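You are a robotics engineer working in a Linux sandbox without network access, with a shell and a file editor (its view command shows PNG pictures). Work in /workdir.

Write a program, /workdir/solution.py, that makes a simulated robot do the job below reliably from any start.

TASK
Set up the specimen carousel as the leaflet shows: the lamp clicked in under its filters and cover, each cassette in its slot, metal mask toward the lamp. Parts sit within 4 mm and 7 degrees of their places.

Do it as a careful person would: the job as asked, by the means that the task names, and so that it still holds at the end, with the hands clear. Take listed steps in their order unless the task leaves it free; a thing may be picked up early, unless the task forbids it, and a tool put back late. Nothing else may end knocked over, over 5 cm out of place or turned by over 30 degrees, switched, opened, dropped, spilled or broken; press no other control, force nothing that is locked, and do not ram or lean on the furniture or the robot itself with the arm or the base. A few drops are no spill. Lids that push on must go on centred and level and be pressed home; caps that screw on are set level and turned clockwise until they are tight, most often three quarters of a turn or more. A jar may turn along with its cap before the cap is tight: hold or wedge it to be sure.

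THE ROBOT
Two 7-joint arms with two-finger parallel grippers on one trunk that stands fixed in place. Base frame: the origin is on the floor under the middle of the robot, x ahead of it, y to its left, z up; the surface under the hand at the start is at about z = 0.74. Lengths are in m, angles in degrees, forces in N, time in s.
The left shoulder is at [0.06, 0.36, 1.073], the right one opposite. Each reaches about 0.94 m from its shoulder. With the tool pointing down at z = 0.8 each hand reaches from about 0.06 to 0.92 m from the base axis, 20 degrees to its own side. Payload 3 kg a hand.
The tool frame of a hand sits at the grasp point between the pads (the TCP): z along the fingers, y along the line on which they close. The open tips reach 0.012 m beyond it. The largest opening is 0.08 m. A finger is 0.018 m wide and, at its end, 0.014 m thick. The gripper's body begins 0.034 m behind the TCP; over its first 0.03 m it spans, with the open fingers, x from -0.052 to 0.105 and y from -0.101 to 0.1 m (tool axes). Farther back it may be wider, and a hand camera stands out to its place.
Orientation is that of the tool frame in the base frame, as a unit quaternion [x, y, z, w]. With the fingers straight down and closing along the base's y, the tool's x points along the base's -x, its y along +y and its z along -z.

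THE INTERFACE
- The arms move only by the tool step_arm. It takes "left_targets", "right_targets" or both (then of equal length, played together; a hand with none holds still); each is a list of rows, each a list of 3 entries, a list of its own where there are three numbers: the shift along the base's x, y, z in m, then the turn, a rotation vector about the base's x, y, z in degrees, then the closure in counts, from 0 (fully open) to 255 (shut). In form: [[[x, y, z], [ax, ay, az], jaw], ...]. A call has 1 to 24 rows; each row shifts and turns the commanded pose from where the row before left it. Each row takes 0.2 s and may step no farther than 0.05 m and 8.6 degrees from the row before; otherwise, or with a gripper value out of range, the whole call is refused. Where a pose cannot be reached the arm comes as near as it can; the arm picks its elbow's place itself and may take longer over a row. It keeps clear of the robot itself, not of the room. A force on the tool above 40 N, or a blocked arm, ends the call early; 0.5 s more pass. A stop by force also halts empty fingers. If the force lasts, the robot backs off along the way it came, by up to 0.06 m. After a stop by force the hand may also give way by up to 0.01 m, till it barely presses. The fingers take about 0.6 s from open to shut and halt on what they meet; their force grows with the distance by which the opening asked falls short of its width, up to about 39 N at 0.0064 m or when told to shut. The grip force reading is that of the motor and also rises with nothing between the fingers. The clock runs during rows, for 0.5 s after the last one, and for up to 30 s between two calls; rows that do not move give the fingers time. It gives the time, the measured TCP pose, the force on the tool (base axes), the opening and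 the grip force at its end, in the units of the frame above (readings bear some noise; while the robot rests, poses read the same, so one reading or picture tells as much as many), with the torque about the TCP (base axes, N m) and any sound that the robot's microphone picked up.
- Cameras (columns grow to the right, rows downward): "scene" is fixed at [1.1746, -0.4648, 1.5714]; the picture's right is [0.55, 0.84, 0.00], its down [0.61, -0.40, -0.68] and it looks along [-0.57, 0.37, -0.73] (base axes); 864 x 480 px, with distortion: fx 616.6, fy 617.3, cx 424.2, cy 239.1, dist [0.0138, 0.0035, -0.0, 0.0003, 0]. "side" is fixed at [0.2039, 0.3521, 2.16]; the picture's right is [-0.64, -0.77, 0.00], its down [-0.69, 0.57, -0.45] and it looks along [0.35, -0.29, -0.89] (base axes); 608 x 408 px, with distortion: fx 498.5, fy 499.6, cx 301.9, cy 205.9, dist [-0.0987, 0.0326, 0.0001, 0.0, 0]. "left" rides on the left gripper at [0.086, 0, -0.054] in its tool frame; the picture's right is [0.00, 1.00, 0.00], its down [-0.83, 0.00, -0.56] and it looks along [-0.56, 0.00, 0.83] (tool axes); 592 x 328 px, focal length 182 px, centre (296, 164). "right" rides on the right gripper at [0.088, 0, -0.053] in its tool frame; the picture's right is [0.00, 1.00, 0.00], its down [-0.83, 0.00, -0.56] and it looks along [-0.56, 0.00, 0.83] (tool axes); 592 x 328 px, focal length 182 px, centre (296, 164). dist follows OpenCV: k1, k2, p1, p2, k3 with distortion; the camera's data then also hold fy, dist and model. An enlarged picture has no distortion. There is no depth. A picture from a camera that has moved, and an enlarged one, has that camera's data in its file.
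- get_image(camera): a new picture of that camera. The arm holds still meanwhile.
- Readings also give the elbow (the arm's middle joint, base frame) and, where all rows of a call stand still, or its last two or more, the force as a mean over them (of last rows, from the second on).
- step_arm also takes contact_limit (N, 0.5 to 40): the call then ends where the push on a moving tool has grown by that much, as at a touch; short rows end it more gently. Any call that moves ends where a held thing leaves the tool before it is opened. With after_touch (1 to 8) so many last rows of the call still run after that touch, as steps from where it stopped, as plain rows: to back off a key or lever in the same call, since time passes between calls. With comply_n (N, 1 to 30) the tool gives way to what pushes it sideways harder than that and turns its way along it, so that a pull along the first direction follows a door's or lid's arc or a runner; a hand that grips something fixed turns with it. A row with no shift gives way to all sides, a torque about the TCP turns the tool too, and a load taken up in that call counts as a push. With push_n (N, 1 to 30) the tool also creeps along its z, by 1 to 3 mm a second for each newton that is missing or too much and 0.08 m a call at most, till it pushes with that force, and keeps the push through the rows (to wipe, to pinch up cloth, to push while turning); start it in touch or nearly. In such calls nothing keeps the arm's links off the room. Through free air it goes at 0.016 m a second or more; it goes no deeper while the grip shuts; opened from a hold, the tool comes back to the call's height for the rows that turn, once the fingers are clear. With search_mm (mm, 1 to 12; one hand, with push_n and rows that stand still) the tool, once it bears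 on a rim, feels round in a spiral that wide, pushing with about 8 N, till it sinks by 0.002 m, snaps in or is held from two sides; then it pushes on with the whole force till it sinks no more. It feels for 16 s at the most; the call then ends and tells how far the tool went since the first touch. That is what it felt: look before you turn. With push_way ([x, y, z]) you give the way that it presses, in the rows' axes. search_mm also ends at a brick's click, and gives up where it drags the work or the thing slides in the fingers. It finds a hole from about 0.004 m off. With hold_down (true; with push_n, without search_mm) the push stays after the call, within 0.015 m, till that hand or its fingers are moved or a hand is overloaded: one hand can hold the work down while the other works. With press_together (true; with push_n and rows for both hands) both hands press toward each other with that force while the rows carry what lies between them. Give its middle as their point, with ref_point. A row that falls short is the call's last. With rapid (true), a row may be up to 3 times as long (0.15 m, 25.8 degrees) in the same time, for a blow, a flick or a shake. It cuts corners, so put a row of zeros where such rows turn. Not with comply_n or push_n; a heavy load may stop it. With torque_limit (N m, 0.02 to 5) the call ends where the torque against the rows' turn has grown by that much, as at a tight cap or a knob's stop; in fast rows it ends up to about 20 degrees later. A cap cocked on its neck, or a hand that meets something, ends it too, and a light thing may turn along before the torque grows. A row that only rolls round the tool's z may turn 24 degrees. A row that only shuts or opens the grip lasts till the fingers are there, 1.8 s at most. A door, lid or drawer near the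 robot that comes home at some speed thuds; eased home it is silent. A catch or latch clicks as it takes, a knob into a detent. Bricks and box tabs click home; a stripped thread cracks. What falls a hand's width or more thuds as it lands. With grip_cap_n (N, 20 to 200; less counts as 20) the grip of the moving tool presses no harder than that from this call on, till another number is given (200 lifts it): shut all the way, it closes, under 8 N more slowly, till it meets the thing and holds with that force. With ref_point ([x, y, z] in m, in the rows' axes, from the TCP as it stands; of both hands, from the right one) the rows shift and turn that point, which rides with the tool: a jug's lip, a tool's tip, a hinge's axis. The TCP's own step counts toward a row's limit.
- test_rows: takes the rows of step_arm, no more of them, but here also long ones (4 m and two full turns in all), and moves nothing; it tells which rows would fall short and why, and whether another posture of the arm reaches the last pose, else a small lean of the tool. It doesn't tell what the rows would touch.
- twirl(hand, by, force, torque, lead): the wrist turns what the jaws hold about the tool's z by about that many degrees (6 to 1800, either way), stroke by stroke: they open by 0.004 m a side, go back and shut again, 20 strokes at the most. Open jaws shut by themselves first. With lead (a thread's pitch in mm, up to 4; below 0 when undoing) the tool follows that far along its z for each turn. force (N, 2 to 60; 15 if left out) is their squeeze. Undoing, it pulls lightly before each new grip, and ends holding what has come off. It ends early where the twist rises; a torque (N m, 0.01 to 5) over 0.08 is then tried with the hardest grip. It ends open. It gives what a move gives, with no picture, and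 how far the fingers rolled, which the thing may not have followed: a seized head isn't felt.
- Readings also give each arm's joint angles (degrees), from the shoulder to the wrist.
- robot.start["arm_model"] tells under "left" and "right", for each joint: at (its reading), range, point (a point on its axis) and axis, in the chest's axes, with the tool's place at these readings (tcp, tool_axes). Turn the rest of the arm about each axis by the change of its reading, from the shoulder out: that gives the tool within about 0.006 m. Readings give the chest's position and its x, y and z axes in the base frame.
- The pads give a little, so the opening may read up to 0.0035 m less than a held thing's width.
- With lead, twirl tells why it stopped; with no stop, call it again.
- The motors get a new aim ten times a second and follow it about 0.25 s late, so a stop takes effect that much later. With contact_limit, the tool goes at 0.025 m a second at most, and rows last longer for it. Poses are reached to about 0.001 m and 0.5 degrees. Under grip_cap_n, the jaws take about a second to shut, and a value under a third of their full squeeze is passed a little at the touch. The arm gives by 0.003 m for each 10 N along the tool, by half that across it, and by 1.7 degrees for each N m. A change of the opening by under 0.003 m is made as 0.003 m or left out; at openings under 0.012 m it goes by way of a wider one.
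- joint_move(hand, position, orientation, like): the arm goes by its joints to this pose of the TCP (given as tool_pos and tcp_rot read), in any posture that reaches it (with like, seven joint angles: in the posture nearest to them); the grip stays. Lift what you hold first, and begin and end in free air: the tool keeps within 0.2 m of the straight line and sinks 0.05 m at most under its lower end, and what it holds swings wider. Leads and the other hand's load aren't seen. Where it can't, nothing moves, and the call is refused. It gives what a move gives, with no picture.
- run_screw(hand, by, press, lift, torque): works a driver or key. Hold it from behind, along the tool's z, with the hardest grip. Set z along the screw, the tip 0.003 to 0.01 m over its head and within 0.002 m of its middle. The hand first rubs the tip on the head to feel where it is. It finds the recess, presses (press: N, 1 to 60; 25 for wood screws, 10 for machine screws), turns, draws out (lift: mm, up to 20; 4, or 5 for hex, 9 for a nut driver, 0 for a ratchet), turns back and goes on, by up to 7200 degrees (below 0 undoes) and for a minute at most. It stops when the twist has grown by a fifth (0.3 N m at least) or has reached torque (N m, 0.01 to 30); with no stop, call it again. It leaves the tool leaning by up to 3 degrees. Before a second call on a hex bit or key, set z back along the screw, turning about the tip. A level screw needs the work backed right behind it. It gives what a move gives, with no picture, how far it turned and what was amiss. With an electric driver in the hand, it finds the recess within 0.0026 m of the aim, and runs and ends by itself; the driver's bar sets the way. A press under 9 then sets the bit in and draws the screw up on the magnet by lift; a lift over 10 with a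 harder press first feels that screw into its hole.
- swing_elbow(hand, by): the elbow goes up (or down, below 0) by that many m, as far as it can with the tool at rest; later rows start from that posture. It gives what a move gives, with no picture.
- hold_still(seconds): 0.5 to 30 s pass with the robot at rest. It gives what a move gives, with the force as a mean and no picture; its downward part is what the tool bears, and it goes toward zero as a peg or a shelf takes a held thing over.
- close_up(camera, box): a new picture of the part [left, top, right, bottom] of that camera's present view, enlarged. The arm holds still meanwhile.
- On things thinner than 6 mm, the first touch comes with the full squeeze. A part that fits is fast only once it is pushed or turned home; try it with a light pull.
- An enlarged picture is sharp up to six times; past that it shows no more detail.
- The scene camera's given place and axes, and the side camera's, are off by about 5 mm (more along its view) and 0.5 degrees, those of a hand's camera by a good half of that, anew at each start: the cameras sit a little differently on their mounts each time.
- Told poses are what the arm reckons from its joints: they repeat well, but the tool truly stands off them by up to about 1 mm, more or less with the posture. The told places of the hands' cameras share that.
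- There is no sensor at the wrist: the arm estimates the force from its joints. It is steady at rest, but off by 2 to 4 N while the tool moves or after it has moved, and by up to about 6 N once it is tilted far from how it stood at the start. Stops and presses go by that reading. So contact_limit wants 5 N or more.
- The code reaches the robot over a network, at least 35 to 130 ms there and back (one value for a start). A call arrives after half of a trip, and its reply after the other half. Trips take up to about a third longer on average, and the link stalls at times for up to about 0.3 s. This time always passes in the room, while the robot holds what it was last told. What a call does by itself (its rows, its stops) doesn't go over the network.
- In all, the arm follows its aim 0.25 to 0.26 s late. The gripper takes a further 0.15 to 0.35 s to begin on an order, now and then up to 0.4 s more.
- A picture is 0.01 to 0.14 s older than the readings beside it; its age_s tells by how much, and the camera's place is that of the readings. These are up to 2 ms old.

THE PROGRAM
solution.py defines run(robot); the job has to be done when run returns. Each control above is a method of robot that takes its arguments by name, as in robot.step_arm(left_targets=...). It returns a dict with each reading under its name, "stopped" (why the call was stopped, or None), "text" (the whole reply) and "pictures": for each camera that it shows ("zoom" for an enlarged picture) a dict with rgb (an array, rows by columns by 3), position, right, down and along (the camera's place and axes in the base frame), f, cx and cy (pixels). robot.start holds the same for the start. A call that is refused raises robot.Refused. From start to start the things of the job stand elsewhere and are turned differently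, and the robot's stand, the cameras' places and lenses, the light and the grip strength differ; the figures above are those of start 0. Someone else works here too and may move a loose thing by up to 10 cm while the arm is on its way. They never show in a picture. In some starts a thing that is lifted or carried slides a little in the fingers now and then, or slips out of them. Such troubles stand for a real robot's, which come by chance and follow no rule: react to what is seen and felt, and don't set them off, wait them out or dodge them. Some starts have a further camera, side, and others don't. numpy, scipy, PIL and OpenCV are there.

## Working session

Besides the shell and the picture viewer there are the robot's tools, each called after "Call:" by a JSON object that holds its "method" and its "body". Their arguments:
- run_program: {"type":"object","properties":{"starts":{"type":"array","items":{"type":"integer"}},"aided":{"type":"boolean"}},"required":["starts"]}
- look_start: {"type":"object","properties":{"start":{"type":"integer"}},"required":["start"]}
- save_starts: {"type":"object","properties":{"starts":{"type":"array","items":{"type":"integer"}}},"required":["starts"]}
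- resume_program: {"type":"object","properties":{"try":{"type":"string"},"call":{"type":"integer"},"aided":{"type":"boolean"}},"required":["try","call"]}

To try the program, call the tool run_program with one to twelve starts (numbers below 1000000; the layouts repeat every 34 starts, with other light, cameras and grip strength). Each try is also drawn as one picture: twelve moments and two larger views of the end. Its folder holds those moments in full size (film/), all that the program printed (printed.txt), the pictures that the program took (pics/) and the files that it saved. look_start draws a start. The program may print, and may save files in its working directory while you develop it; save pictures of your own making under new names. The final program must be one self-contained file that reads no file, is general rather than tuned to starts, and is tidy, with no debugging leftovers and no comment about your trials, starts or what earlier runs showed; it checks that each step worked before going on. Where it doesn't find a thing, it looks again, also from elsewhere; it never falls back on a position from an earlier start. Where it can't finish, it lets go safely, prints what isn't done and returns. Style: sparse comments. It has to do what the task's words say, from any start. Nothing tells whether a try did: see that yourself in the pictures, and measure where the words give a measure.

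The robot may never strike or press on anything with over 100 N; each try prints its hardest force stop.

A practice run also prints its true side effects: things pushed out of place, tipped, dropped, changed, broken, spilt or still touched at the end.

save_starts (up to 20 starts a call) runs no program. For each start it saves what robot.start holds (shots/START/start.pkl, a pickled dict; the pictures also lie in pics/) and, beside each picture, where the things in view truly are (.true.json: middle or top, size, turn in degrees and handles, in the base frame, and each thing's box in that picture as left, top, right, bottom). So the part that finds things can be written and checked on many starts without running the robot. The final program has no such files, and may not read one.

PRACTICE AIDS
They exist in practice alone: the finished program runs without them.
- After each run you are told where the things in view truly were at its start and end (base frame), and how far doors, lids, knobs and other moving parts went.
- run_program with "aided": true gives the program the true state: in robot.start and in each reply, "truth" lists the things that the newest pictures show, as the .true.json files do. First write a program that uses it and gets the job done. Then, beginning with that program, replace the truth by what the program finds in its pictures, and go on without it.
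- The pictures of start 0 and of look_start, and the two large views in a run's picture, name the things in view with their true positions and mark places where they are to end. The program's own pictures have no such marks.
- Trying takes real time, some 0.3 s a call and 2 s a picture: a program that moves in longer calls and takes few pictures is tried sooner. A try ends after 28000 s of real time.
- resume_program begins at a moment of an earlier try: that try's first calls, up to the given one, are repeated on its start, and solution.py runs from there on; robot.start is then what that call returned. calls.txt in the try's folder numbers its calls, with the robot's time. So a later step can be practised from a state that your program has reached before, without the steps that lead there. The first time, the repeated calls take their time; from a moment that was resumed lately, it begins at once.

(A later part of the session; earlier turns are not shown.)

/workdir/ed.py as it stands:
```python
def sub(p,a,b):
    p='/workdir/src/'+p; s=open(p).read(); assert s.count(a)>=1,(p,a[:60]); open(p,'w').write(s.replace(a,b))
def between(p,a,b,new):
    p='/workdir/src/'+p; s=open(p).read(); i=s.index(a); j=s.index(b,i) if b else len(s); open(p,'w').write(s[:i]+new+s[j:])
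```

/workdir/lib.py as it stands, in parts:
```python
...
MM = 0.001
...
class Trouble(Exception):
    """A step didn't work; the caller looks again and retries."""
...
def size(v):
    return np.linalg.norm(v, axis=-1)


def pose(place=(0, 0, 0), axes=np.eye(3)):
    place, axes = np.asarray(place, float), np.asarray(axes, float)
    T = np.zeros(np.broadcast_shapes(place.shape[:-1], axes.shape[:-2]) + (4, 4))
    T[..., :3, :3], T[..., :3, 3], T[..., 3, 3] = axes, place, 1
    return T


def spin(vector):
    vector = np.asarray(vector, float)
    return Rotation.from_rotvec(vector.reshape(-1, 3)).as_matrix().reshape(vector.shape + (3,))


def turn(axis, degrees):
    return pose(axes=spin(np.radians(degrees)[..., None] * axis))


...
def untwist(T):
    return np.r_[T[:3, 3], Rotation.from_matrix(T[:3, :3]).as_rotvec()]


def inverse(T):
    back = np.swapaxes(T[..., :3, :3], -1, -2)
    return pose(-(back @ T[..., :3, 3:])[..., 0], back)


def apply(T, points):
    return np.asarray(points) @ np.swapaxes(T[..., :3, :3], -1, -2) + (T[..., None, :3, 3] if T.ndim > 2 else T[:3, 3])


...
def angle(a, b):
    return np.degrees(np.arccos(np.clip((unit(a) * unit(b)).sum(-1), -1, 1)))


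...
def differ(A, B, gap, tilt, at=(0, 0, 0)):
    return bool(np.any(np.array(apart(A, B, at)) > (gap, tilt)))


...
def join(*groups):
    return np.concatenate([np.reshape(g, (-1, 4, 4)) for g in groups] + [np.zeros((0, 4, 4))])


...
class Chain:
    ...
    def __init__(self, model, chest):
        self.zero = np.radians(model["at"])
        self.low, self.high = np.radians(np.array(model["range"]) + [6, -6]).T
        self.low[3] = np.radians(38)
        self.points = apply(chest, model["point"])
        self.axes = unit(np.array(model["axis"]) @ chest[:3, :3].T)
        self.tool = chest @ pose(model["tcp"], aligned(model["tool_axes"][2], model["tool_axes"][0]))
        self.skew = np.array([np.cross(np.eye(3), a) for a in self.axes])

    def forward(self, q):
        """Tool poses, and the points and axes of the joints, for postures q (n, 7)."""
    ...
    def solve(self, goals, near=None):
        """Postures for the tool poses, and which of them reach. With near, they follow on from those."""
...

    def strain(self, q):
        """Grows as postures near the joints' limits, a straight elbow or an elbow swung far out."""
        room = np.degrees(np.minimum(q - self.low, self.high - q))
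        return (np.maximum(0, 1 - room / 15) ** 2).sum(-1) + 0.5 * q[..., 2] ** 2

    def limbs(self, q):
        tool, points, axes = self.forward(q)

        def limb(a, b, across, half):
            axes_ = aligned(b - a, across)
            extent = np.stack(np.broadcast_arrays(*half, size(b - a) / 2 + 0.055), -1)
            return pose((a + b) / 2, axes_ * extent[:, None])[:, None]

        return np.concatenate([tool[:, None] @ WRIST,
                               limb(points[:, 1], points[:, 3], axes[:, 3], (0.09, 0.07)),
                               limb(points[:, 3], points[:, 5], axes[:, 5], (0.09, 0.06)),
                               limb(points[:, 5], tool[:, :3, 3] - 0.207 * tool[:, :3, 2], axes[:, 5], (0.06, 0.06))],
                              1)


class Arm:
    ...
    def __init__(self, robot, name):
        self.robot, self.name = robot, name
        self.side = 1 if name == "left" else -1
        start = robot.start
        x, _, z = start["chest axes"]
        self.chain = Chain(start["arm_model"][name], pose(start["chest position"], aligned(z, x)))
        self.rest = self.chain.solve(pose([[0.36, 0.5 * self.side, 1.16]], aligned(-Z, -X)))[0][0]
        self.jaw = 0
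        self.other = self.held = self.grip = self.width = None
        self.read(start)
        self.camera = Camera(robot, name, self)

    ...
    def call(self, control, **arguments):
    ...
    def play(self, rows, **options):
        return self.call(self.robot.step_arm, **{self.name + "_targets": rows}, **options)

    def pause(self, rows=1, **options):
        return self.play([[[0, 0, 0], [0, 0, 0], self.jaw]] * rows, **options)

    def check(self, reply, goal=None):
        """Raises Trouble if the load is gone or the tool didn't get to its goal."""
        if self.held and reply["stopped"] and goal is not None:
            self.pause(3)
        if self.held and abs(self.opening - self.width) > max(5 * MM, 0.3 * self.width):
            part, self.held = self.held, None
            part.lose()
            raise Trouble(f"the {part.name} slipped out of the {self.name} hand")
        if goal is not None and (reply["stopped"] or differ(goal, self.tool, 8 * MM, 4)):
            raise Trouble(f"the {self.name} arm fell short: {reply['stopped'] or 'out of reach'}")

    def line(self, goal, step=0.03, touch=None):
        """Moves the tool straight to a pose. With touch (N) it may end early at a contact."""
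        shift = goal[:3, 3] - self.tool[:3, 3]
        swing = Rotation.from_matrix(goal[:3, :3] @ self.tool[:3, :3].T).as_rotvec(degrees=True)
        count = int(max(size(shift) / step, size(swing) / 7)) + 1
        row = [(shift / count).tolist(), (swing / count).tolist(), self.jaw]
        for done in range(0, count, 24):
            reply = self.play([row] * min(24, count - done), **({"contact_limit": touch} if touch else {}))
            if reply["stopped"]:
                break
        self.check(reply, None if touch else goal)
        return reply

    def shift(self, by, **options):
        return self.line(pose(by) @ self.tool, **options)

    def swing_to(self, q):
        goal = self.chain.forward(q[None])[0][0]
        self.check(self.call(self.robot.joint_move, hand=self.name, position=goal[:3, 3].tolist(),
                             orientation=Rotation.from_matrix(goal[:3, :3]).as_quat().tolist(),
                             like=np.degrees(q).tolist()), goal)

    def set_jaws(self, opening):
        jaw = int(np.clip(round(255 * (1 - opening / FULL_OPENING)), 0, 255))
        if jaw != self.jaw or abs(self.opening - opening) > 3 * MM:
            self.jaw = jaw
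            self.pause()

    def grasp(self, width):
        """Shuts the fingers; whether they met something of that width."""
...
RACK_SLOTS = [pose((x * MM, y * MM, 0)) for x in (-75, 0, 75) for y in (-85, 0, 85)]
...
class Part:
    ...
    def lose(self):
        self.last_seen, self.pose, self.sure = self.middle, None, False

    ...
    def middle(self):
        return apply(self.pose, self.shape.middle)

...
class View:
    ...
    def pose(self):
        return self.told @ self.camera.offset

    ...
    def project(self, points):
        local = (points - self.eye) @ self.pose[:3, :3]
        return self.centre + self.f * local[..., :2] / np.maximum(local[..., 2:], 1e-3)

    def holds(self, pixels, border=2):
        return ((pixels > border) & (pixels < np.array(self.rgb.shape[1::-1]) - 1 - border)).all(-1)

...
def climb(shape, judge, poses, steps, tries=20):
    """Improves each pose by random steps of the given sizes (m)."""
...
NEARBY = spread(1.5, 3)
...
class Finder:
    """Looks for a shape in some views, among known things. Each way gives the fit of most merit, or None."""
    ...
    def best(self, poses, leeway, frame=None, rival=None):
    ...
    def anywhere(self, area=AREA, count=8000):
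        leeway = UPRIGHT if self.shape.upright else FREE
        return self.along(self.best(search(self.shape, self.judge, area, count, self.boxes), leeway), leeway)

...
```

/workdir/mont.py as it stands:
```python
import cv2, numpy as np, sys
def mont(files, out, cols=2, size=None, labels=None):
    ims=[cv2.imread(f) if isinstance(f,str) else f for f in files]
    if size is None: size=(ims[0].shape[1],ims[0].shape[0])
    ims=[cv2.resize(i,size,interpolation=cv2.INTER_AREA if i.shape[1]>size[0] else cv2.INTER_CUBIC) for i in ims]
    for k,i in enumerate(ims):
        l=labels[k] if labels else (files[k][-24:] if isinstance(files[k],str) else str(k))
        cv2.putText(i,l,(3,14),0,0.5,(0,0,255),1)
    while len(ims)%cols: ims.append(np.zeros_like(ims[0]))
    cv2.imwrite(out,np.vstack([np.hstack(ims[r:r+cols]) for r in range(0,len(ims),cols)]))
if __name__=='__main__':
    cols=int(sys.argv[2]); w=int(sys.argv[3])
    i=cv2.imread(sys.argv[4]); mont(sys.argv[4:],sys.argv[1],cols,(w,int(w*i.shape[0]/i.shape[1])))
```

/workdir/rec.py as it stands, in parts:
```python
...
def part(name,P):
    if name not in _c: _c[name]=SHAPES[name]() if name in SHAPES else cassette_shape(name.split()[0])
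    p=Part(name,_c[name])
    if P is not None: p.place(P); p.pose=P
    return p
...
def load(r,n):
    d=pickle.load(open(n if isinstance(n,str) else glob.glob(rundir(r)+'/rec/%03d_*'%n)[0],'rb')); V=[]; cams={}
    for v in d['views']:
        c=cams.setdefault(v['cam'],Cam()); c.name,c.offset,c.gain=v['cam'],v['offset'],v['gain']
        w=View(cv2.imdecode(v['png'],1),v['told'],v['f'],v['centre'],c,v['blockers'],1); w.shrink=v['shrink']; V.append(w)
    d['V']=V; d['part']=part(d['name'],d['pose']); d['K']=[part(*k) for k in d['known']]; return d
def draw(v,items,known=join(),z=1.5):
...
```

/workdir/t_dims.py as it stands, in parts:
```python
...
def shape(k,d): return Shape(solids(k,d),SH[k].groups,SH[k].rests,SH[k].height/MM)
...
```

View /workdir/v/a.png

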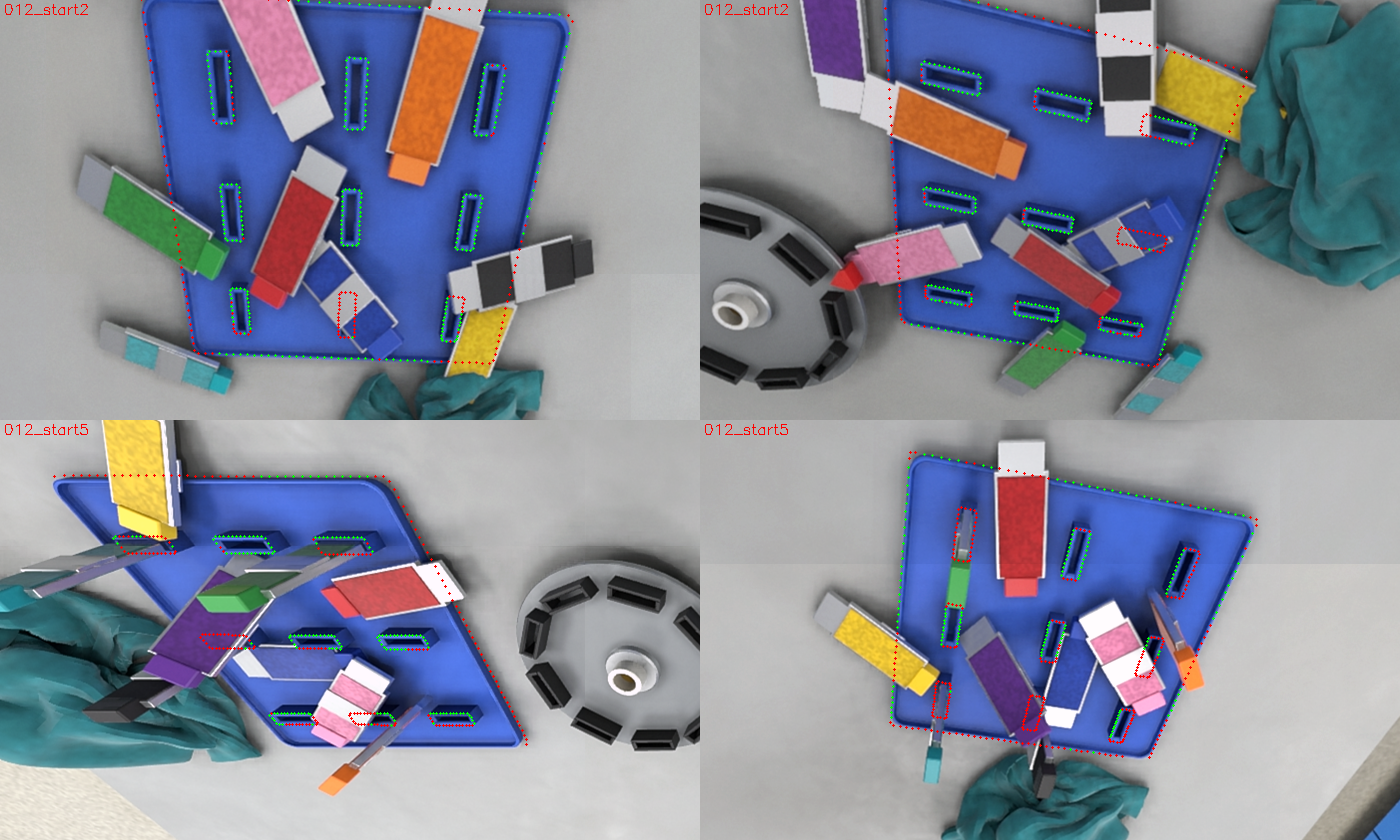

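```bash
cd /workdir; head -2 runs/012_start5/log.txt | cut -c1-200; sed -n '/860.1 MOVE/,/964.8 MOVE/p' runs/012_start5/log.txt | cut -c1-130 | grep -v -E 'line_up|sight_load' | head -22; sed -n '/1530.2 MOVE/,/1553.7/p' runs/012_start5/log.txt | cut -c1-150; sed -n '/2181.9 MOVE/,/2424.9/p' runs/012_start5/log.txt | cut -c1-130 | head -12
```

```text
  71.5 stock cover ? | green ? | black ? | teal ? cloth 425
  71.5 cams [(array([-1. , -0.7, -2.3, -0.2,  0.5, -0.2]), array([100.3,  97.8, 102. ])), (array([0.9, 0.9, 4.4, 0.1, 0.3, 0. ]), array([101.3,  99.1,  99.7]))]
 860.1 MOVE #896 red cassette []
 888.5   46 sight red s0.76 q0.68 n181 moved 0.8 0.4 err [ 0.7  0.  -0.3] tilt 92.4/93 yaw 0.3 
 888.5   close_on #901 right red cassette cost 0.9 w 38 open 50 tip [ 3.5  0.  23. ] z [10.  0. -0.]
 890.7 !! the right arm fell short: out of reach
 890.7 MOVE #902 red cassette []
 894.7   47 sight red s0.76 q0.68 n181 moved 0.2 0.3 err [ 0.9 -0.1 -0.4] tilt 92.3/93 yaw 0.3 
 894.7   close_on #906 right red cassette cost 0.9 w 38 open 50 tip [ 3.5  0.  23. ] z [10.  0. -0.]
 897.0 !! the right arm fell short: out of reach
 899.6 MOVE #908 red cassette []
 901.8   48 sight red s0.76 q0.68 n181 moved 0.4 0.2 err [ 1.  -0.4 -0.1] tilt 92.3/93 yaw 0.3 
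 901.8   close_on #911 right red cassette cost 0.9 w 38 open 50 tip [ 3.5  0.  23. ] z [10.  0. -0.]
 904.5    #912 step_arm stopped in row 2 (right hand): the force on the tool passed its limit at 40 N (the reading [] [array([1.9,
 904.5 !! the right arm fell short: stopped in row 2 (right hand): the force on the tool passed its limit at 40 N (the readings ar
 904.5 MOVE #912 red cassette []
 907.0   49 sight red s0.76 q0.68 n181 moved 0.3 0.1 err [ 1.1 -0.5 -0.3] tilt 92.3/93 yaw 0.3 
 907.0   close_on #916 right red cassette cost 0.9 w 38 open 50 tip [ 3.5  0.  23. ] z [10.  0. -0.]
 909.2 !! the right arm fell short: out of reach
 911.9 MOVE #918 red cassette []
 913.7   50 sight red s0.76 q0.68 n181 moved 0.3 0.1 err [ 0.9 -0.4 -0.2] tilt 92.3/93 yaw 0.4 
 913.7   close_on #921 right red cassette cost 0.9 w 38 open 50 tip [ 3.5  0.  23. ] z [10.  0. -0.]
 915.9   51 sight red s0.88 q0.70 n362 moved 0.1 0.2 err [ 0.9 -0.4 -0.3] tilt 92.4/93 yaw 0.4 
 920.9     grasp right 36.9/37.5 True
1530.2 MOVE #1549 purple cassette []
1539.4   83 sight purple s0.54 q0.50 n188 moved 0.6 0.8 err [0.6 0.5 0.6] tilt 46.8/47 yaw 0.3 
1539.4   close_on #1554 right purple cassette cost 1.0 w 26 open 37 tip [  1.    0.  101.1] z [ 1.7  0.  -9.8]
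1541.7 !! the right arm fell short: out of reach
1541.7 MOVE #1555 purple cassette []
1545.0   84 sight purple s0.54 q0.50 n188 moved 6.1 5.3 err [0.3 0.5 1.1] tilt 46.7/47 yaw -0.4 
1545.0   close_on #1559 right purple cassette cost 1.0 w 26 open 37 tip [  1.    0.  101.1] z [ 1.7  0.  -9.8]
1549.0    #1561 step_arm stopped in row 2 (right hand): the force on the tool passed its limit at 44 N (the reading [] [array([ 1. , -1.8,  5.1])]
1549.0 !! the right arm fell short: stopped in row 2 (right hand): the force on the tool passed its limit at 44 N (the readings are from after the sto
1549.0 MOVE #1561 purple cassette []
1551.0   85 sight purple s0.58 q0.52 n189 moved 2.0 1.3 err [0.4 0.4 1.4] tilt 47.5/47 yaw -0.5 
1551.0   close_on #1564 right purple cassette cost 1.0 w 26 open 37 tip [  1.    0.  101.1] z [ 1.7  0.  -9.8]
1553.7    #1565 step_arm stopped in row 2 (right hand): the force on the tool passed its limit at 48 N (the reading [] [array([ 3.6, -0.7,  4.8])]
2181.9 MOVE #2220 blue cassette []
2191.5 !! the right arm fell short: out of reach
2191.5 MOVE #2223 blue cassette []
2193.1 !! the right arm fell short: out of reach
2193.1 MOVE #2224 blue cassette []
2194.9 !! the right arm fell short: out of reach
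2194.9 MOVE #2225 blue cassette []
2196.7 !! the right arm fell short: out of reach
2196.7 MOVE #2226 blue cassette []
2198.3 !! the right arm fell short: out of reach
2198.3 MOVE #2227 blue cassette []
2199.8 !! the right arm fell short: out of reach
```

```bash
cd /workdir; cat > t_stand.py <<'E'
from rec import *
import sys,time
r=sys.argv[1]
d=load(r,1); s=int(r.split('start')[1])%34
W,_,_=pickle.load(open('data/%d.world'%s,'rb')); P=W['rack']
for t in d['truth']:
    if 'cassette' in t['name']: print(t['name'][:5],t['centre'],t['tilt'],t['yaw'])
for c in sys.argv[2:]:
    p=part(c+' cassette',None); K=[k for k in d['K'] if k.name!=p.name and k.name!='rack']
    f=Finder(p.shape,d['V'],K)
    H=join(*[P@T@pose(5*MM*Z)@turn(Z,a) for T in RACK_SLOTS for a in(-90,90)])
    sc=f.judge(H); print(c,np.sort(sc)[::-1][:4])
    st,sc2=climb(p.shape,f.judge,H[np.argsort(-sc)[:3]],np.array([2,1.5,1,1])*MM)
    for h in st:
        t=f.best([h],NEARBY); print('  ',t.score.round(2),t.quality.round(2),t.count,apply(t.pose,p.shape.middle).round(3),angle(t.pose[:3,2],Z).round(1))
    t=f.anywhere(); print('  any',t.score.round(2),t.quality.round(2),t.count,apply(t.pose,p.shape.middle).round(3),angle(t.pose[:3,2],Z).round(1))
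E
python3 t_stand.py 012_start5 green black teal orange
```

```text
panel [0.687, -0.336, 0.801] 3 -90.0
swatc [0.64, -0.172, 0.754] 93 11.0
swatc [0.6, -0.185, 0.801] 0 -90.0
swatc [0.54, -0.293, 0.754] 80 63.0
swatc [0.649, -0.291, 0.785] 46 51.0
swatc [0.762, -0.218, 0.801] 0 126.0
swatc [0.711, -0.297, 0.751] 89 179.0
swatc [0.749, -0.266, 0.763] 88 -137.0
swatc [0.6, -0.335, 0.801] 0 -90.0
green [0.45 0.41 0.18 0.16]
   0.45 0.28 1083 [ 0.6  -0.18  0.8 ] 0.6
   0.45 0.28 1082 [ 0.6  -0.18  0.8 ] 0.6
   0.18 0.1 1025 [ 0.6  -0.34  0.8 ] 0.2
  any 0.45 0.28 1082 [ 0.6  -0.18  0.8 ] 0.6
black [0.46 0.41 0.26 0.26]
   0.5 0.27 779 [ 0.69 -0.34  0.8 ] 2.7
   0.51 0.27 777 [ 0.69 -0.34  0.8 ] 2.7
   0.34 0.15 1094 [ 0.6  -0.18  0.81] 179.3
  any 0.56 0.07 447 [0.22 0.2  0.75] 82.4
teal [0.45 0.37 0.18 0.17]
   0.44 0.24 1030 [ 0.6  -0.34  0.8 ] 0.3
   0.44 0.24 1025 [ 0.6  -0.34  0.8 ] 0.3
   0.22 0.05 997 [ 0.69 -0.27  0.8 ] 8.2
  any 0.69 0.1 907 [ 0.79 -0.42  0.76] 92.3
orange [0.18 0.16 0.14 0.14]
   0.18 0.1 1024 [ 0.6  -0.34  0.8 ] 0.2
   0.18 0.1 1024 [ 0.6  -0.34  0.8 ] 0.3
   0.18 0.05 1065 [ 0.69 -0.27  0.8 ] 2.7
  any 0.59 0.3 1035 [ 0.76 -0.22  0.8 ] 0.2
```

```bash
cd /workdir; cat > t_ov.py <<'E'
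# t_ov.py RUN rec colour : crops of each survey view round the true place of a cassette, with spots
from rec import *
import sys
r=sys.argv[1]; d=load(r,int(sys.argv[2])); ims=[];lab=[]
s=int(r.split('start')[1])%34
W,_,_=pickle.load(open('data/%d.world'%s,'rb')); P=W['rack']
for c in sys.argv[3:]:
    p=part(c+' cassette',None); K=[k for k in d['K'] if k.name!=p.name and k.name!='rack']
    f=Finder(p.shape,d['V'],K)
    H=join(*[P@T@pose(5*MM*Z)@turn(Z,a) for T in RACK_SLOTS for a in(-90,90)]); t=f.best([H[f.judge(H).argmax()]],NEARBY)
    for v in d['V']:
        if not v.holds(v.project(apply(t.pose,p.shape.middle[None]))).all(): continue
        im=draw(v,[(p.shape,t.pose)],f.boxes,2); c0=(2*v.project(apply(t.pose,p.shape.middle[None]))[0]).astype(int); x=np.clip(c0[0]-175,0,im.shape[1]-350); y=np.clip(c0[1]-130,0,im.shape[0]-260)
        ims.append(im[y:y+260,x:x+350]); lab.append('%s %.2f'%(c,f.judge(t.pose[None],v)[0]))
mont(ims[:12],'v/a.png',4,(350,260),lab[:12])
E
python3 t_ov.py 012_start5 1 green teal
```

```text
(no output)
```

View /workdir/v/a.png

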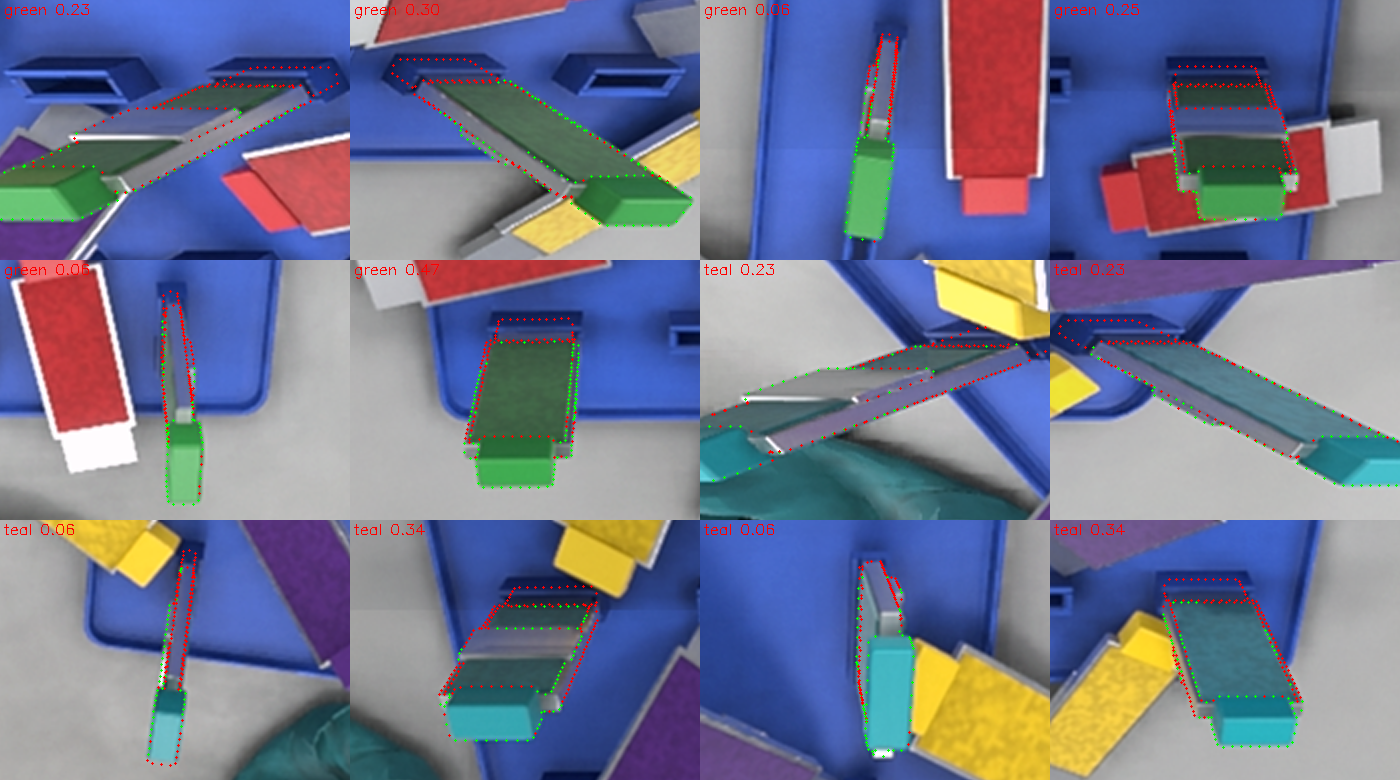

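```bash
cd /workdir; sed -n '/765.4   close_on/,/788.2 MOVE/p;/852.8 MOVE/,/962.2 MOVE/p' runs/012_start2/log.txt | cut -c1-130 | grep -v -E 'line_up|#[0-9]+ step' | head -40; grep -n "yellow" runs/012_start2/log.txt | tail -22 | cut -c1-130 | grep -E "close_on|MOVE|!!"; python3 rec.py 012_start2 88 90 98
```

```text
 765.4   close_on #742 left yellow cassette cost 4.1 w 38 open 50 tip [ 1.5  0.  77. ] z [10.  0. -0.]
 767.8   102 sight yellow s0.75 q0.55 n372 moved 0.1 0.2 err [0.1 0.4 0.5] tilt 87.9/87 yaw -0.4 
 772.5     grasp left 37.0/37.5 True
 775.5   103 sight_load yellow s0.61 q0.45 n180 moved 0.5 1.8 err [-0.5  0.4  0.3] tilt 87.9/88 yaw 0.4 
 776.6   hand_over None
 776.6 !! the left arm refused a move: it found no way there; nothing moved
 776.6 MOVE #751 yellow cassette []
 777.7   hand_over None
 777.7 !! the left arm refused a move: it found no way there; nothing moved
 777.7 MOVE #752 yellow cassette []
 778.8   hand_over None
 778.8 !! the left arm refused a move: it found no way there; nothing moved
 778.8 MOVE #753 yellow cassette []
 778.8   hand_over None
 778.8 !! the left arm refused a move: it found no way there; nothing moved
 778.8 MOVE #753 yellow cassette []
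 778.8   hand_over None
 778.8 !! the left arm refused a move: it found no way there; nothing moved
 778.8 MOVE #753 yellow cassette ['carousel']
 788.2   104 sight yellow s0.68 q0.47 n186 moved 0.2 1.5 err [-0.4  0.2  1.2] tilt 88.7/86 yaw -0.4 
 788.2   put_down True
 788.2 MOVE #760 teal cassette []
 852.8 MOVE #806 pink cassette []
 864.3   115 sight pink s0.77 q0.68 n186 moved 25.1 12.0 err [0.3 0.4 0.7] tilt 86.0/86 yaw 0.4 
 864.3   close_on #811 left pink cassette cost 1.0 w 38 open 50 tip [ 3.5  0.  50. ] z [10.  0. -0.]
 868.1   116 sight pink s0.88 q0.69 n372 moved 0.2 0.3 err [0.2 0.2 0.7] tilt 86.1/86 yaw 0.4 
 870.8 !! the fingers missed the pink cassette
 873.4 MOVE #817 pink cassette []
 876.9   117 sight pink s0.76 q0.67 n186 moved 0.5 0.3 err [0.6 0.1 0.9] tilt 86.2/86 yaw -0.6 
 876.9   close_on #820 left pink cassette cost 2.4 w 38 open 50 tip [ 1.4  0.  77.4] z [9.7 0.  2.6]
 879.0   118 sight pink s0.87 q0.69 n372 moved 0.4 0.1 err [ 0.6 -0.3  0.8] tilt 86.1/86 yaw -0.6 
 882.1 !! the fingers missed the pink cassette
 884.7 MOVE #825 pink cassette []
 887.9   119 sight pink s0.76 q0.70 n186 moved 0.7 0.4 err [0.2 0.4 0.9] tilt 85.8/86 yaw -0.5 
 887.9   close_on #828 left pink cassette cost 3.6 w 38 open 50 tip [ 3.5  0.  59. ] z [10.  0. -0.]
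 890.4   120 sight pink s0.87 q0.72 n372 moved 0.1 0.2 err [0.3 0.4 0.8] tilt 86.0/86 yaw -0.5 
 893.0 !! the fingers missed the pink cassette
 895.7 MOVE #833 pink cassette []
 898.8   121 sight pink s0.76 q0.68 n186 moved 0.2 0.3 err [0.2 0.4 0.6] tilt 85.9/86 yaw -0.5 
 898.8   close_on #836 left pink cassette cost 4.4 w 38 open 50 tip [ 3.4  0.  86.9] z [9.7 0.  2.6]
250: 777.7 MOVE #752 yellow cassette []
253: 778.8 MOVE #753 yellow cassette []
256: 778.8 MOVE #753 yellow cassette []
259: 778.8 MOVE #753 yellow cassette ['carousel']
462:1343.8 MOVE #1310 yellow cassette []
464:1353.4   close_on #1315 left yellow cassette cost 0.3 w 38 open 49 tip [ 3.5  0.  50. ] z [10.  0. -0.]
470:1363.8 MOVE #1324 yellow cassette []
473:1363.8 MOVE #1324 yellow cassette []
476:1363.8 MOVE #1324 yellow cassette []
479:1363.8 MOVE #1324 yellow cassette []
482:1363.8 MOVE #1324 yellow cassette []
485:1363.8 MOVE #1324 yellow cassette []
488:1363.8 MOVE #1324 yellow cassette []
491:1363.8 MOVE #1324 yellow cassette ['carousel']
495:1377.0 !! Not done: lamp, narrow filter, wide filter, cover, red cassette, yellow cassette
```

View /workdir/v/a.png

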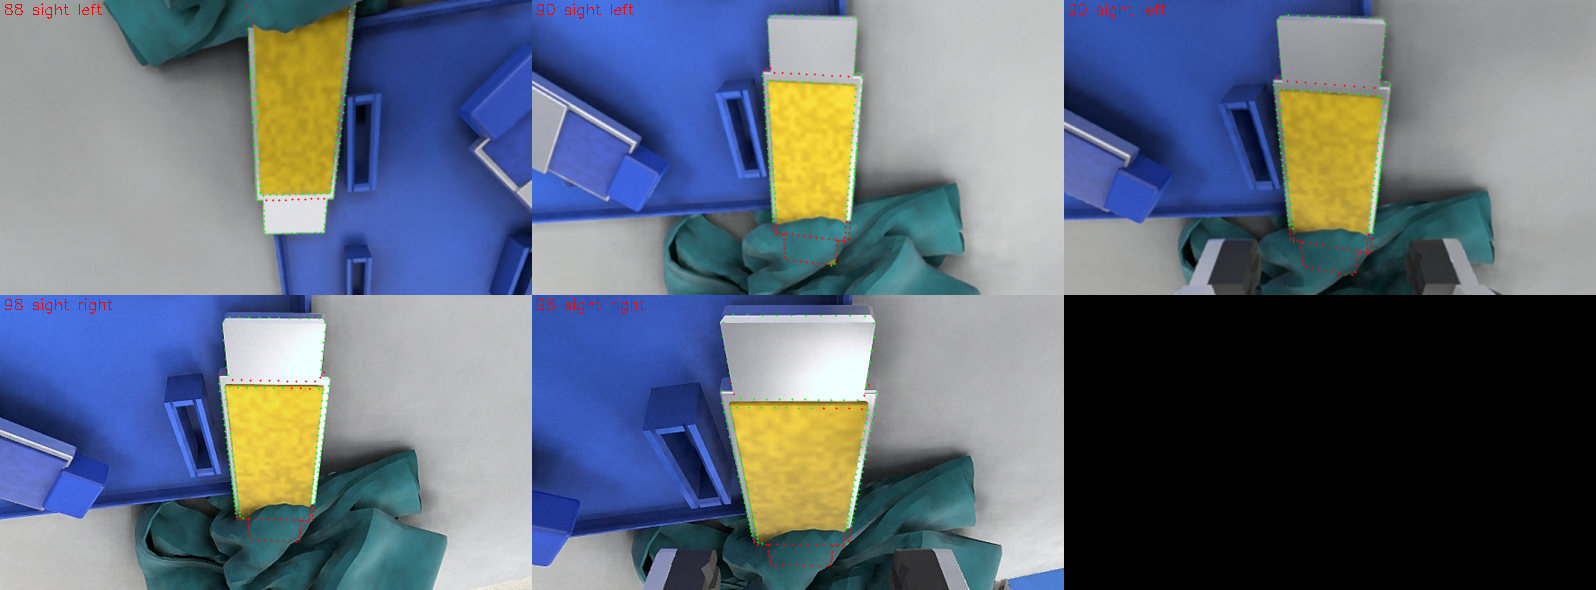

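```bash
cd /workdir; grep -n -E "put_down|black|stock" runs/012_start5/log.txt | cut -c1-120 | awk '{k=$0; sub(/^[0-9]+: *[0-9.]+ /,"",k); gsub(/#[0-9]+/,"",k); if(seen[k]++<1) print}' | head -24; sed -n '/905.*grasp/,/938.0/p' runs/012_start2/log.txt | cut -c1-130 | head -8; grep -B5 "917.4 !!" runs/012_start2/log.txt | cut -c1-130
```

```text
1:  71.5 stock cover ? | green ? | black ? | teal ? cloth 425
6: 121.6 stock green ? | black ? | teal ? cloth 425
24: 169.9 stock green ? | black ? | orange ? | teal ? cloth 425
123: 964.8 MOVE #960 black cassette []
130:1000.6 !! the black cassette wasn't found
314:2332.7 stock black ? | teal ? cloth 425
416:3043.3 stock teal ? | blue ? cloth 425
420:3103.3 stock teal ? cloth 425
443:3434.0 MOVE #3663 black cassette ['blue cassette']
444:3449.7   183 sight black s0.54 q0.60 n212 moved 0.6 0.6 err [0.9 0.6 0.9] tilt 87.4/87 yaw 0.4 
445:3449.7   close_on #3667 right black cassette cost 0.3 w 38 open 50 tip [-3.5  0.  50. ] z [-10.   0.  -0.]
446:3453.2   184 sight black s0.64 q0.63 n406 moved 0.1 0.2 err [0.9 0.7 0.8] tilt 87.3/87 yaw 0.4 
448:3461.1   185 sight_load black s0.58 q0.51 n180 moved 1.9 2.0 err [ 0.6  2.1 -0. ] tilt 88.1/87 yaw 0.3 
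450:3472.6   186 sight black s0.75 q0.57 n212 moved 1.8 0.6 err [0.7 0.6 0.4] tilt 89.5/88 yaw 0.2 
451:3472.6   put_down True
500:3541.4 !! Not done: lamp, narrow filter, wide filter, cover, black cassette, purple cassette, teal cassette, blue ca
 901.7   122 sight pink s0.87 q0.69 n372 moved 0.1 0.1 err [0.3 0.4 0.6] tilt 85.9/86 yaw -0.5 
 906.3     grasp left 37.3/37.5 True
 909.4   123 sight_load pink s0.27 q0.07 n170 moved 0.0 0.0 err [  1.3   2.2 -13. ] tilt 86.1/117 yaw -0.4 
 916.1   124 sight_load pink s0.48 q0.35 n176 moved 9.5 25.7 err [-0.4  0.2 -3.6] tilt 78.7/84 yaw -0.0 
 917.4   hand_over None
 917.4 !! the pink cassette isn't where the right hand expects it
```

```bash
cd /workdir; python3 rec.py 012_start2 122 123 124
```

```text
(no output)
```

View /workdir/v/a.png

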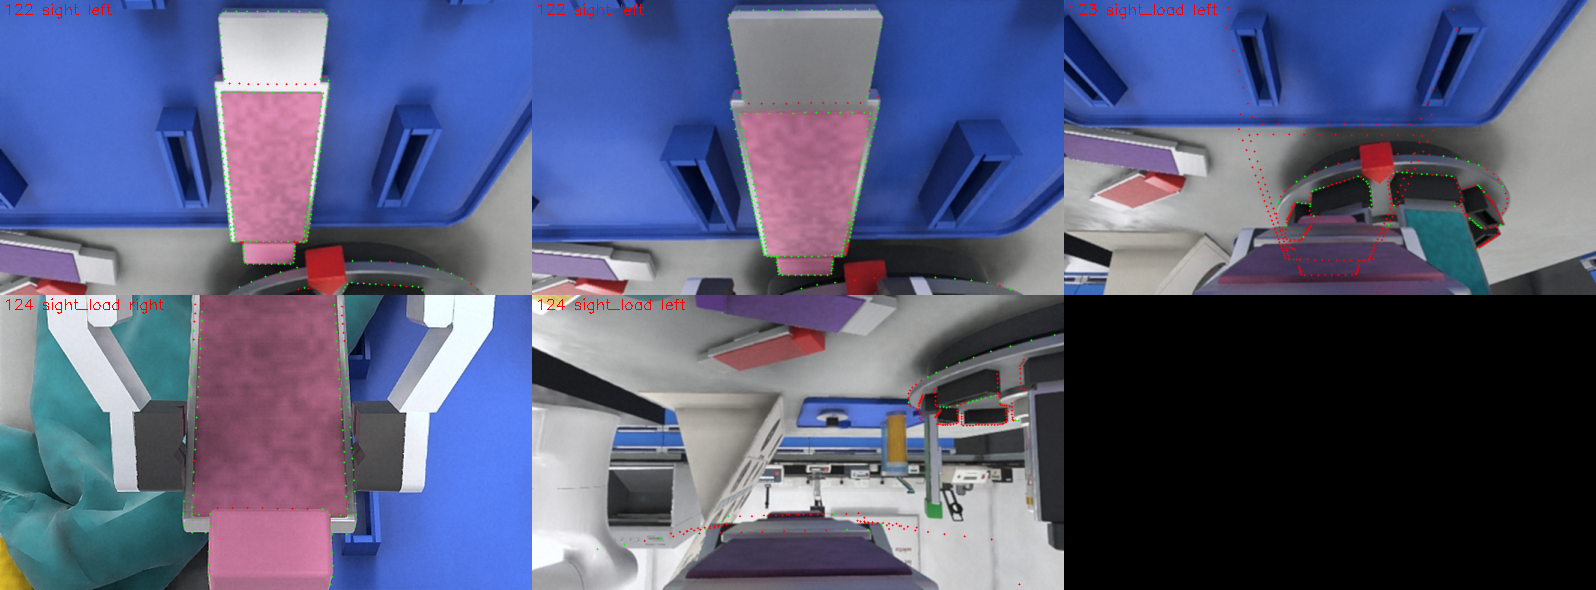

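```bash
cd /workdir; cat ed.py; cat > /tmp/e1.py <<'E'
import sys; sys.path.insert(0,'/workdir')
from ed import *
# ---- arm
sub('b_arm','''        self.skew = np.array([np.cross(np.eye(3), a) for a in self.axes])
''','''        self.skew = np.array([np.cross(np.eye(3), a) for a in self.axes])
        self.shunned = []
''')
between('b_arm','    def strain(self, q):','    def limbs(','''    def strain(self, q):
        """Grows near the joints' limits, a straight elbow, an elbow swung far out, and postures that have failed."""
        room = np.degrees(np.minimum(q - self.low, self.high - q))
        return ((np.maximum(0, 1 - room / 15) ** 2).sum(-1) + 0.5 * q[..., 2] ** 2
                + sum(2 * np.exp(-size((q - failed) / 0.3) ** 2) for failed in self.shunned))

''')
sub('b_arm','''        self.jaw = 0
        self.other''','''        self.jaw, self.shut = 0, False
        self.other''')
between('b_arm','    def check(self, reply','\0','''    def check(self, reply, goal=None):
        """Raises Trouble if the load is gone or the tool didn't get to its goal."""
        if self.held and reply["stopped"] and goal is not None:
            self.pause(3)
        if self.held and abs(self.opening - self.width) > max(4 * MM, 0.15 * self.width):
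            part, self.held = self.held, None
            part.lose()
            raise Trouble(f"the {part.name} slipped out of the {self.name} hand")
        if goal is not None and differ(goal, self.tool, 8 * MM, 4):
            self.chain.shunned.append(self.chain.solve(goal[None], self.q)[0][0])
            raise Trouble(f"the {self.name} arm fell short: {reply['stopped'] or 'out of reach'}")

    def through(self, tools, **options):
        """Plays the rows that lead through these poses, of which the first is the present one."""
        shifts = np.diff(tools[:, :3, 3], axis=0)
        swings = Rotation.from_matrix((tools[1:] @ inverse(tools[:-1]))[:, :3, :3]).as_rotvec(degrees=True)
        rows = [[shift, swing, self.jaw] for shift, swing in zip(shifts.tolist(), swings.tolist())]
        for done in range(0, len(rows), 24):
            reply = self.play(rows[done:done + 24], **options)
            if reply["stopped"]:
                break
        return reply

    def line(self, goal, step=0.03, touch=None, must=None):
        """Moves the tool straight to a pose. With touch (N) it ends at a contact, which is no Trouble unless it must
        get there."""
        shift, swing = (goal - self.tool)[:3, 3], untwist(goal @ inverse(self.tool))[3:]
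        share = np.linspace(0, 1, int(max(size(shift) / step, np.degrees(size(swing)) / 7)) + 2)[:, None]
        tools = pose(self.tool[:3, 3] + share * shift, spin(share * swing) @ self.tool[:3, :3])
        reply = self.through(tools, **({"contact_limit": touch} if touch else {}))
        self.check(reply, goal if must or not touch else None)
        return reply

    def shift(self, by, **options):
        return self.line(pose(by) @ self.tool, **options)

    def swing_to(self, q):
        """Goes to a posture by the joints; where that is refused, by rows along the same way."""
        goal = self.chain.forward(q[None])[0][0]
        try:
            reply = self.call(self.robot.joint_move, hand=self.name, position=goal[:3, 3].tolist(),
                              orientation=Rotation.from_matrix(goal[:3, :3]).as_quat().tolist(),
                              like=np.degrees(q).tolist())
        except Trouble:
            count = int(np.abs(q - self.q).sum() / 0.14 + np.abs(q - self.q)[:4].max() / 0.05) + 2
            reply = self.through(self.chain.forward(np.linspace(self.q, q, count))[0])
        self.check(reply, goal)

    def set_jaws(self, opening):
        jaw = int(np.clip(round(255 * (1 - opening / FULL_OPENING)), 0, 255))
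        self.shut = False
        if jaw != self.jaw or abs(self.opening - opening) > 3 * MM:
            self.jaw = jaw
            self.pause()

    def grasp(self, width):
        """Shuts the fingers as far as their full force needs; whether they met something of that width."""
        self.set_jaws(width - 11 * MM if width > 24 * MM else 0)
        self.shut = True
        return -4 * MM < self.opening - width < 3 * MM

    def release(self, room=4 * MM):
        self.held = None
        self.set_jaws(self.opening + 2 * room + MM)
''')
E
grep -n "def between" -A8 ed.py | head -1
```

```text
def sub(p,a,b):
    p='/workdir/src/'+p; s=open(p).read(); assert s.count(a)>=1,(p,a[:60]); open(p,'w').write(s.replace(a,b))
def between(p,a,b,new):
    p='/workdir/src/'+p; s=open(p).read(); i=s.index(a); j=s.index(b,i) if b else len(s); open(p,'w').write(s[:i]+new+s[j:])
3:def between(p,a,b,new):
```

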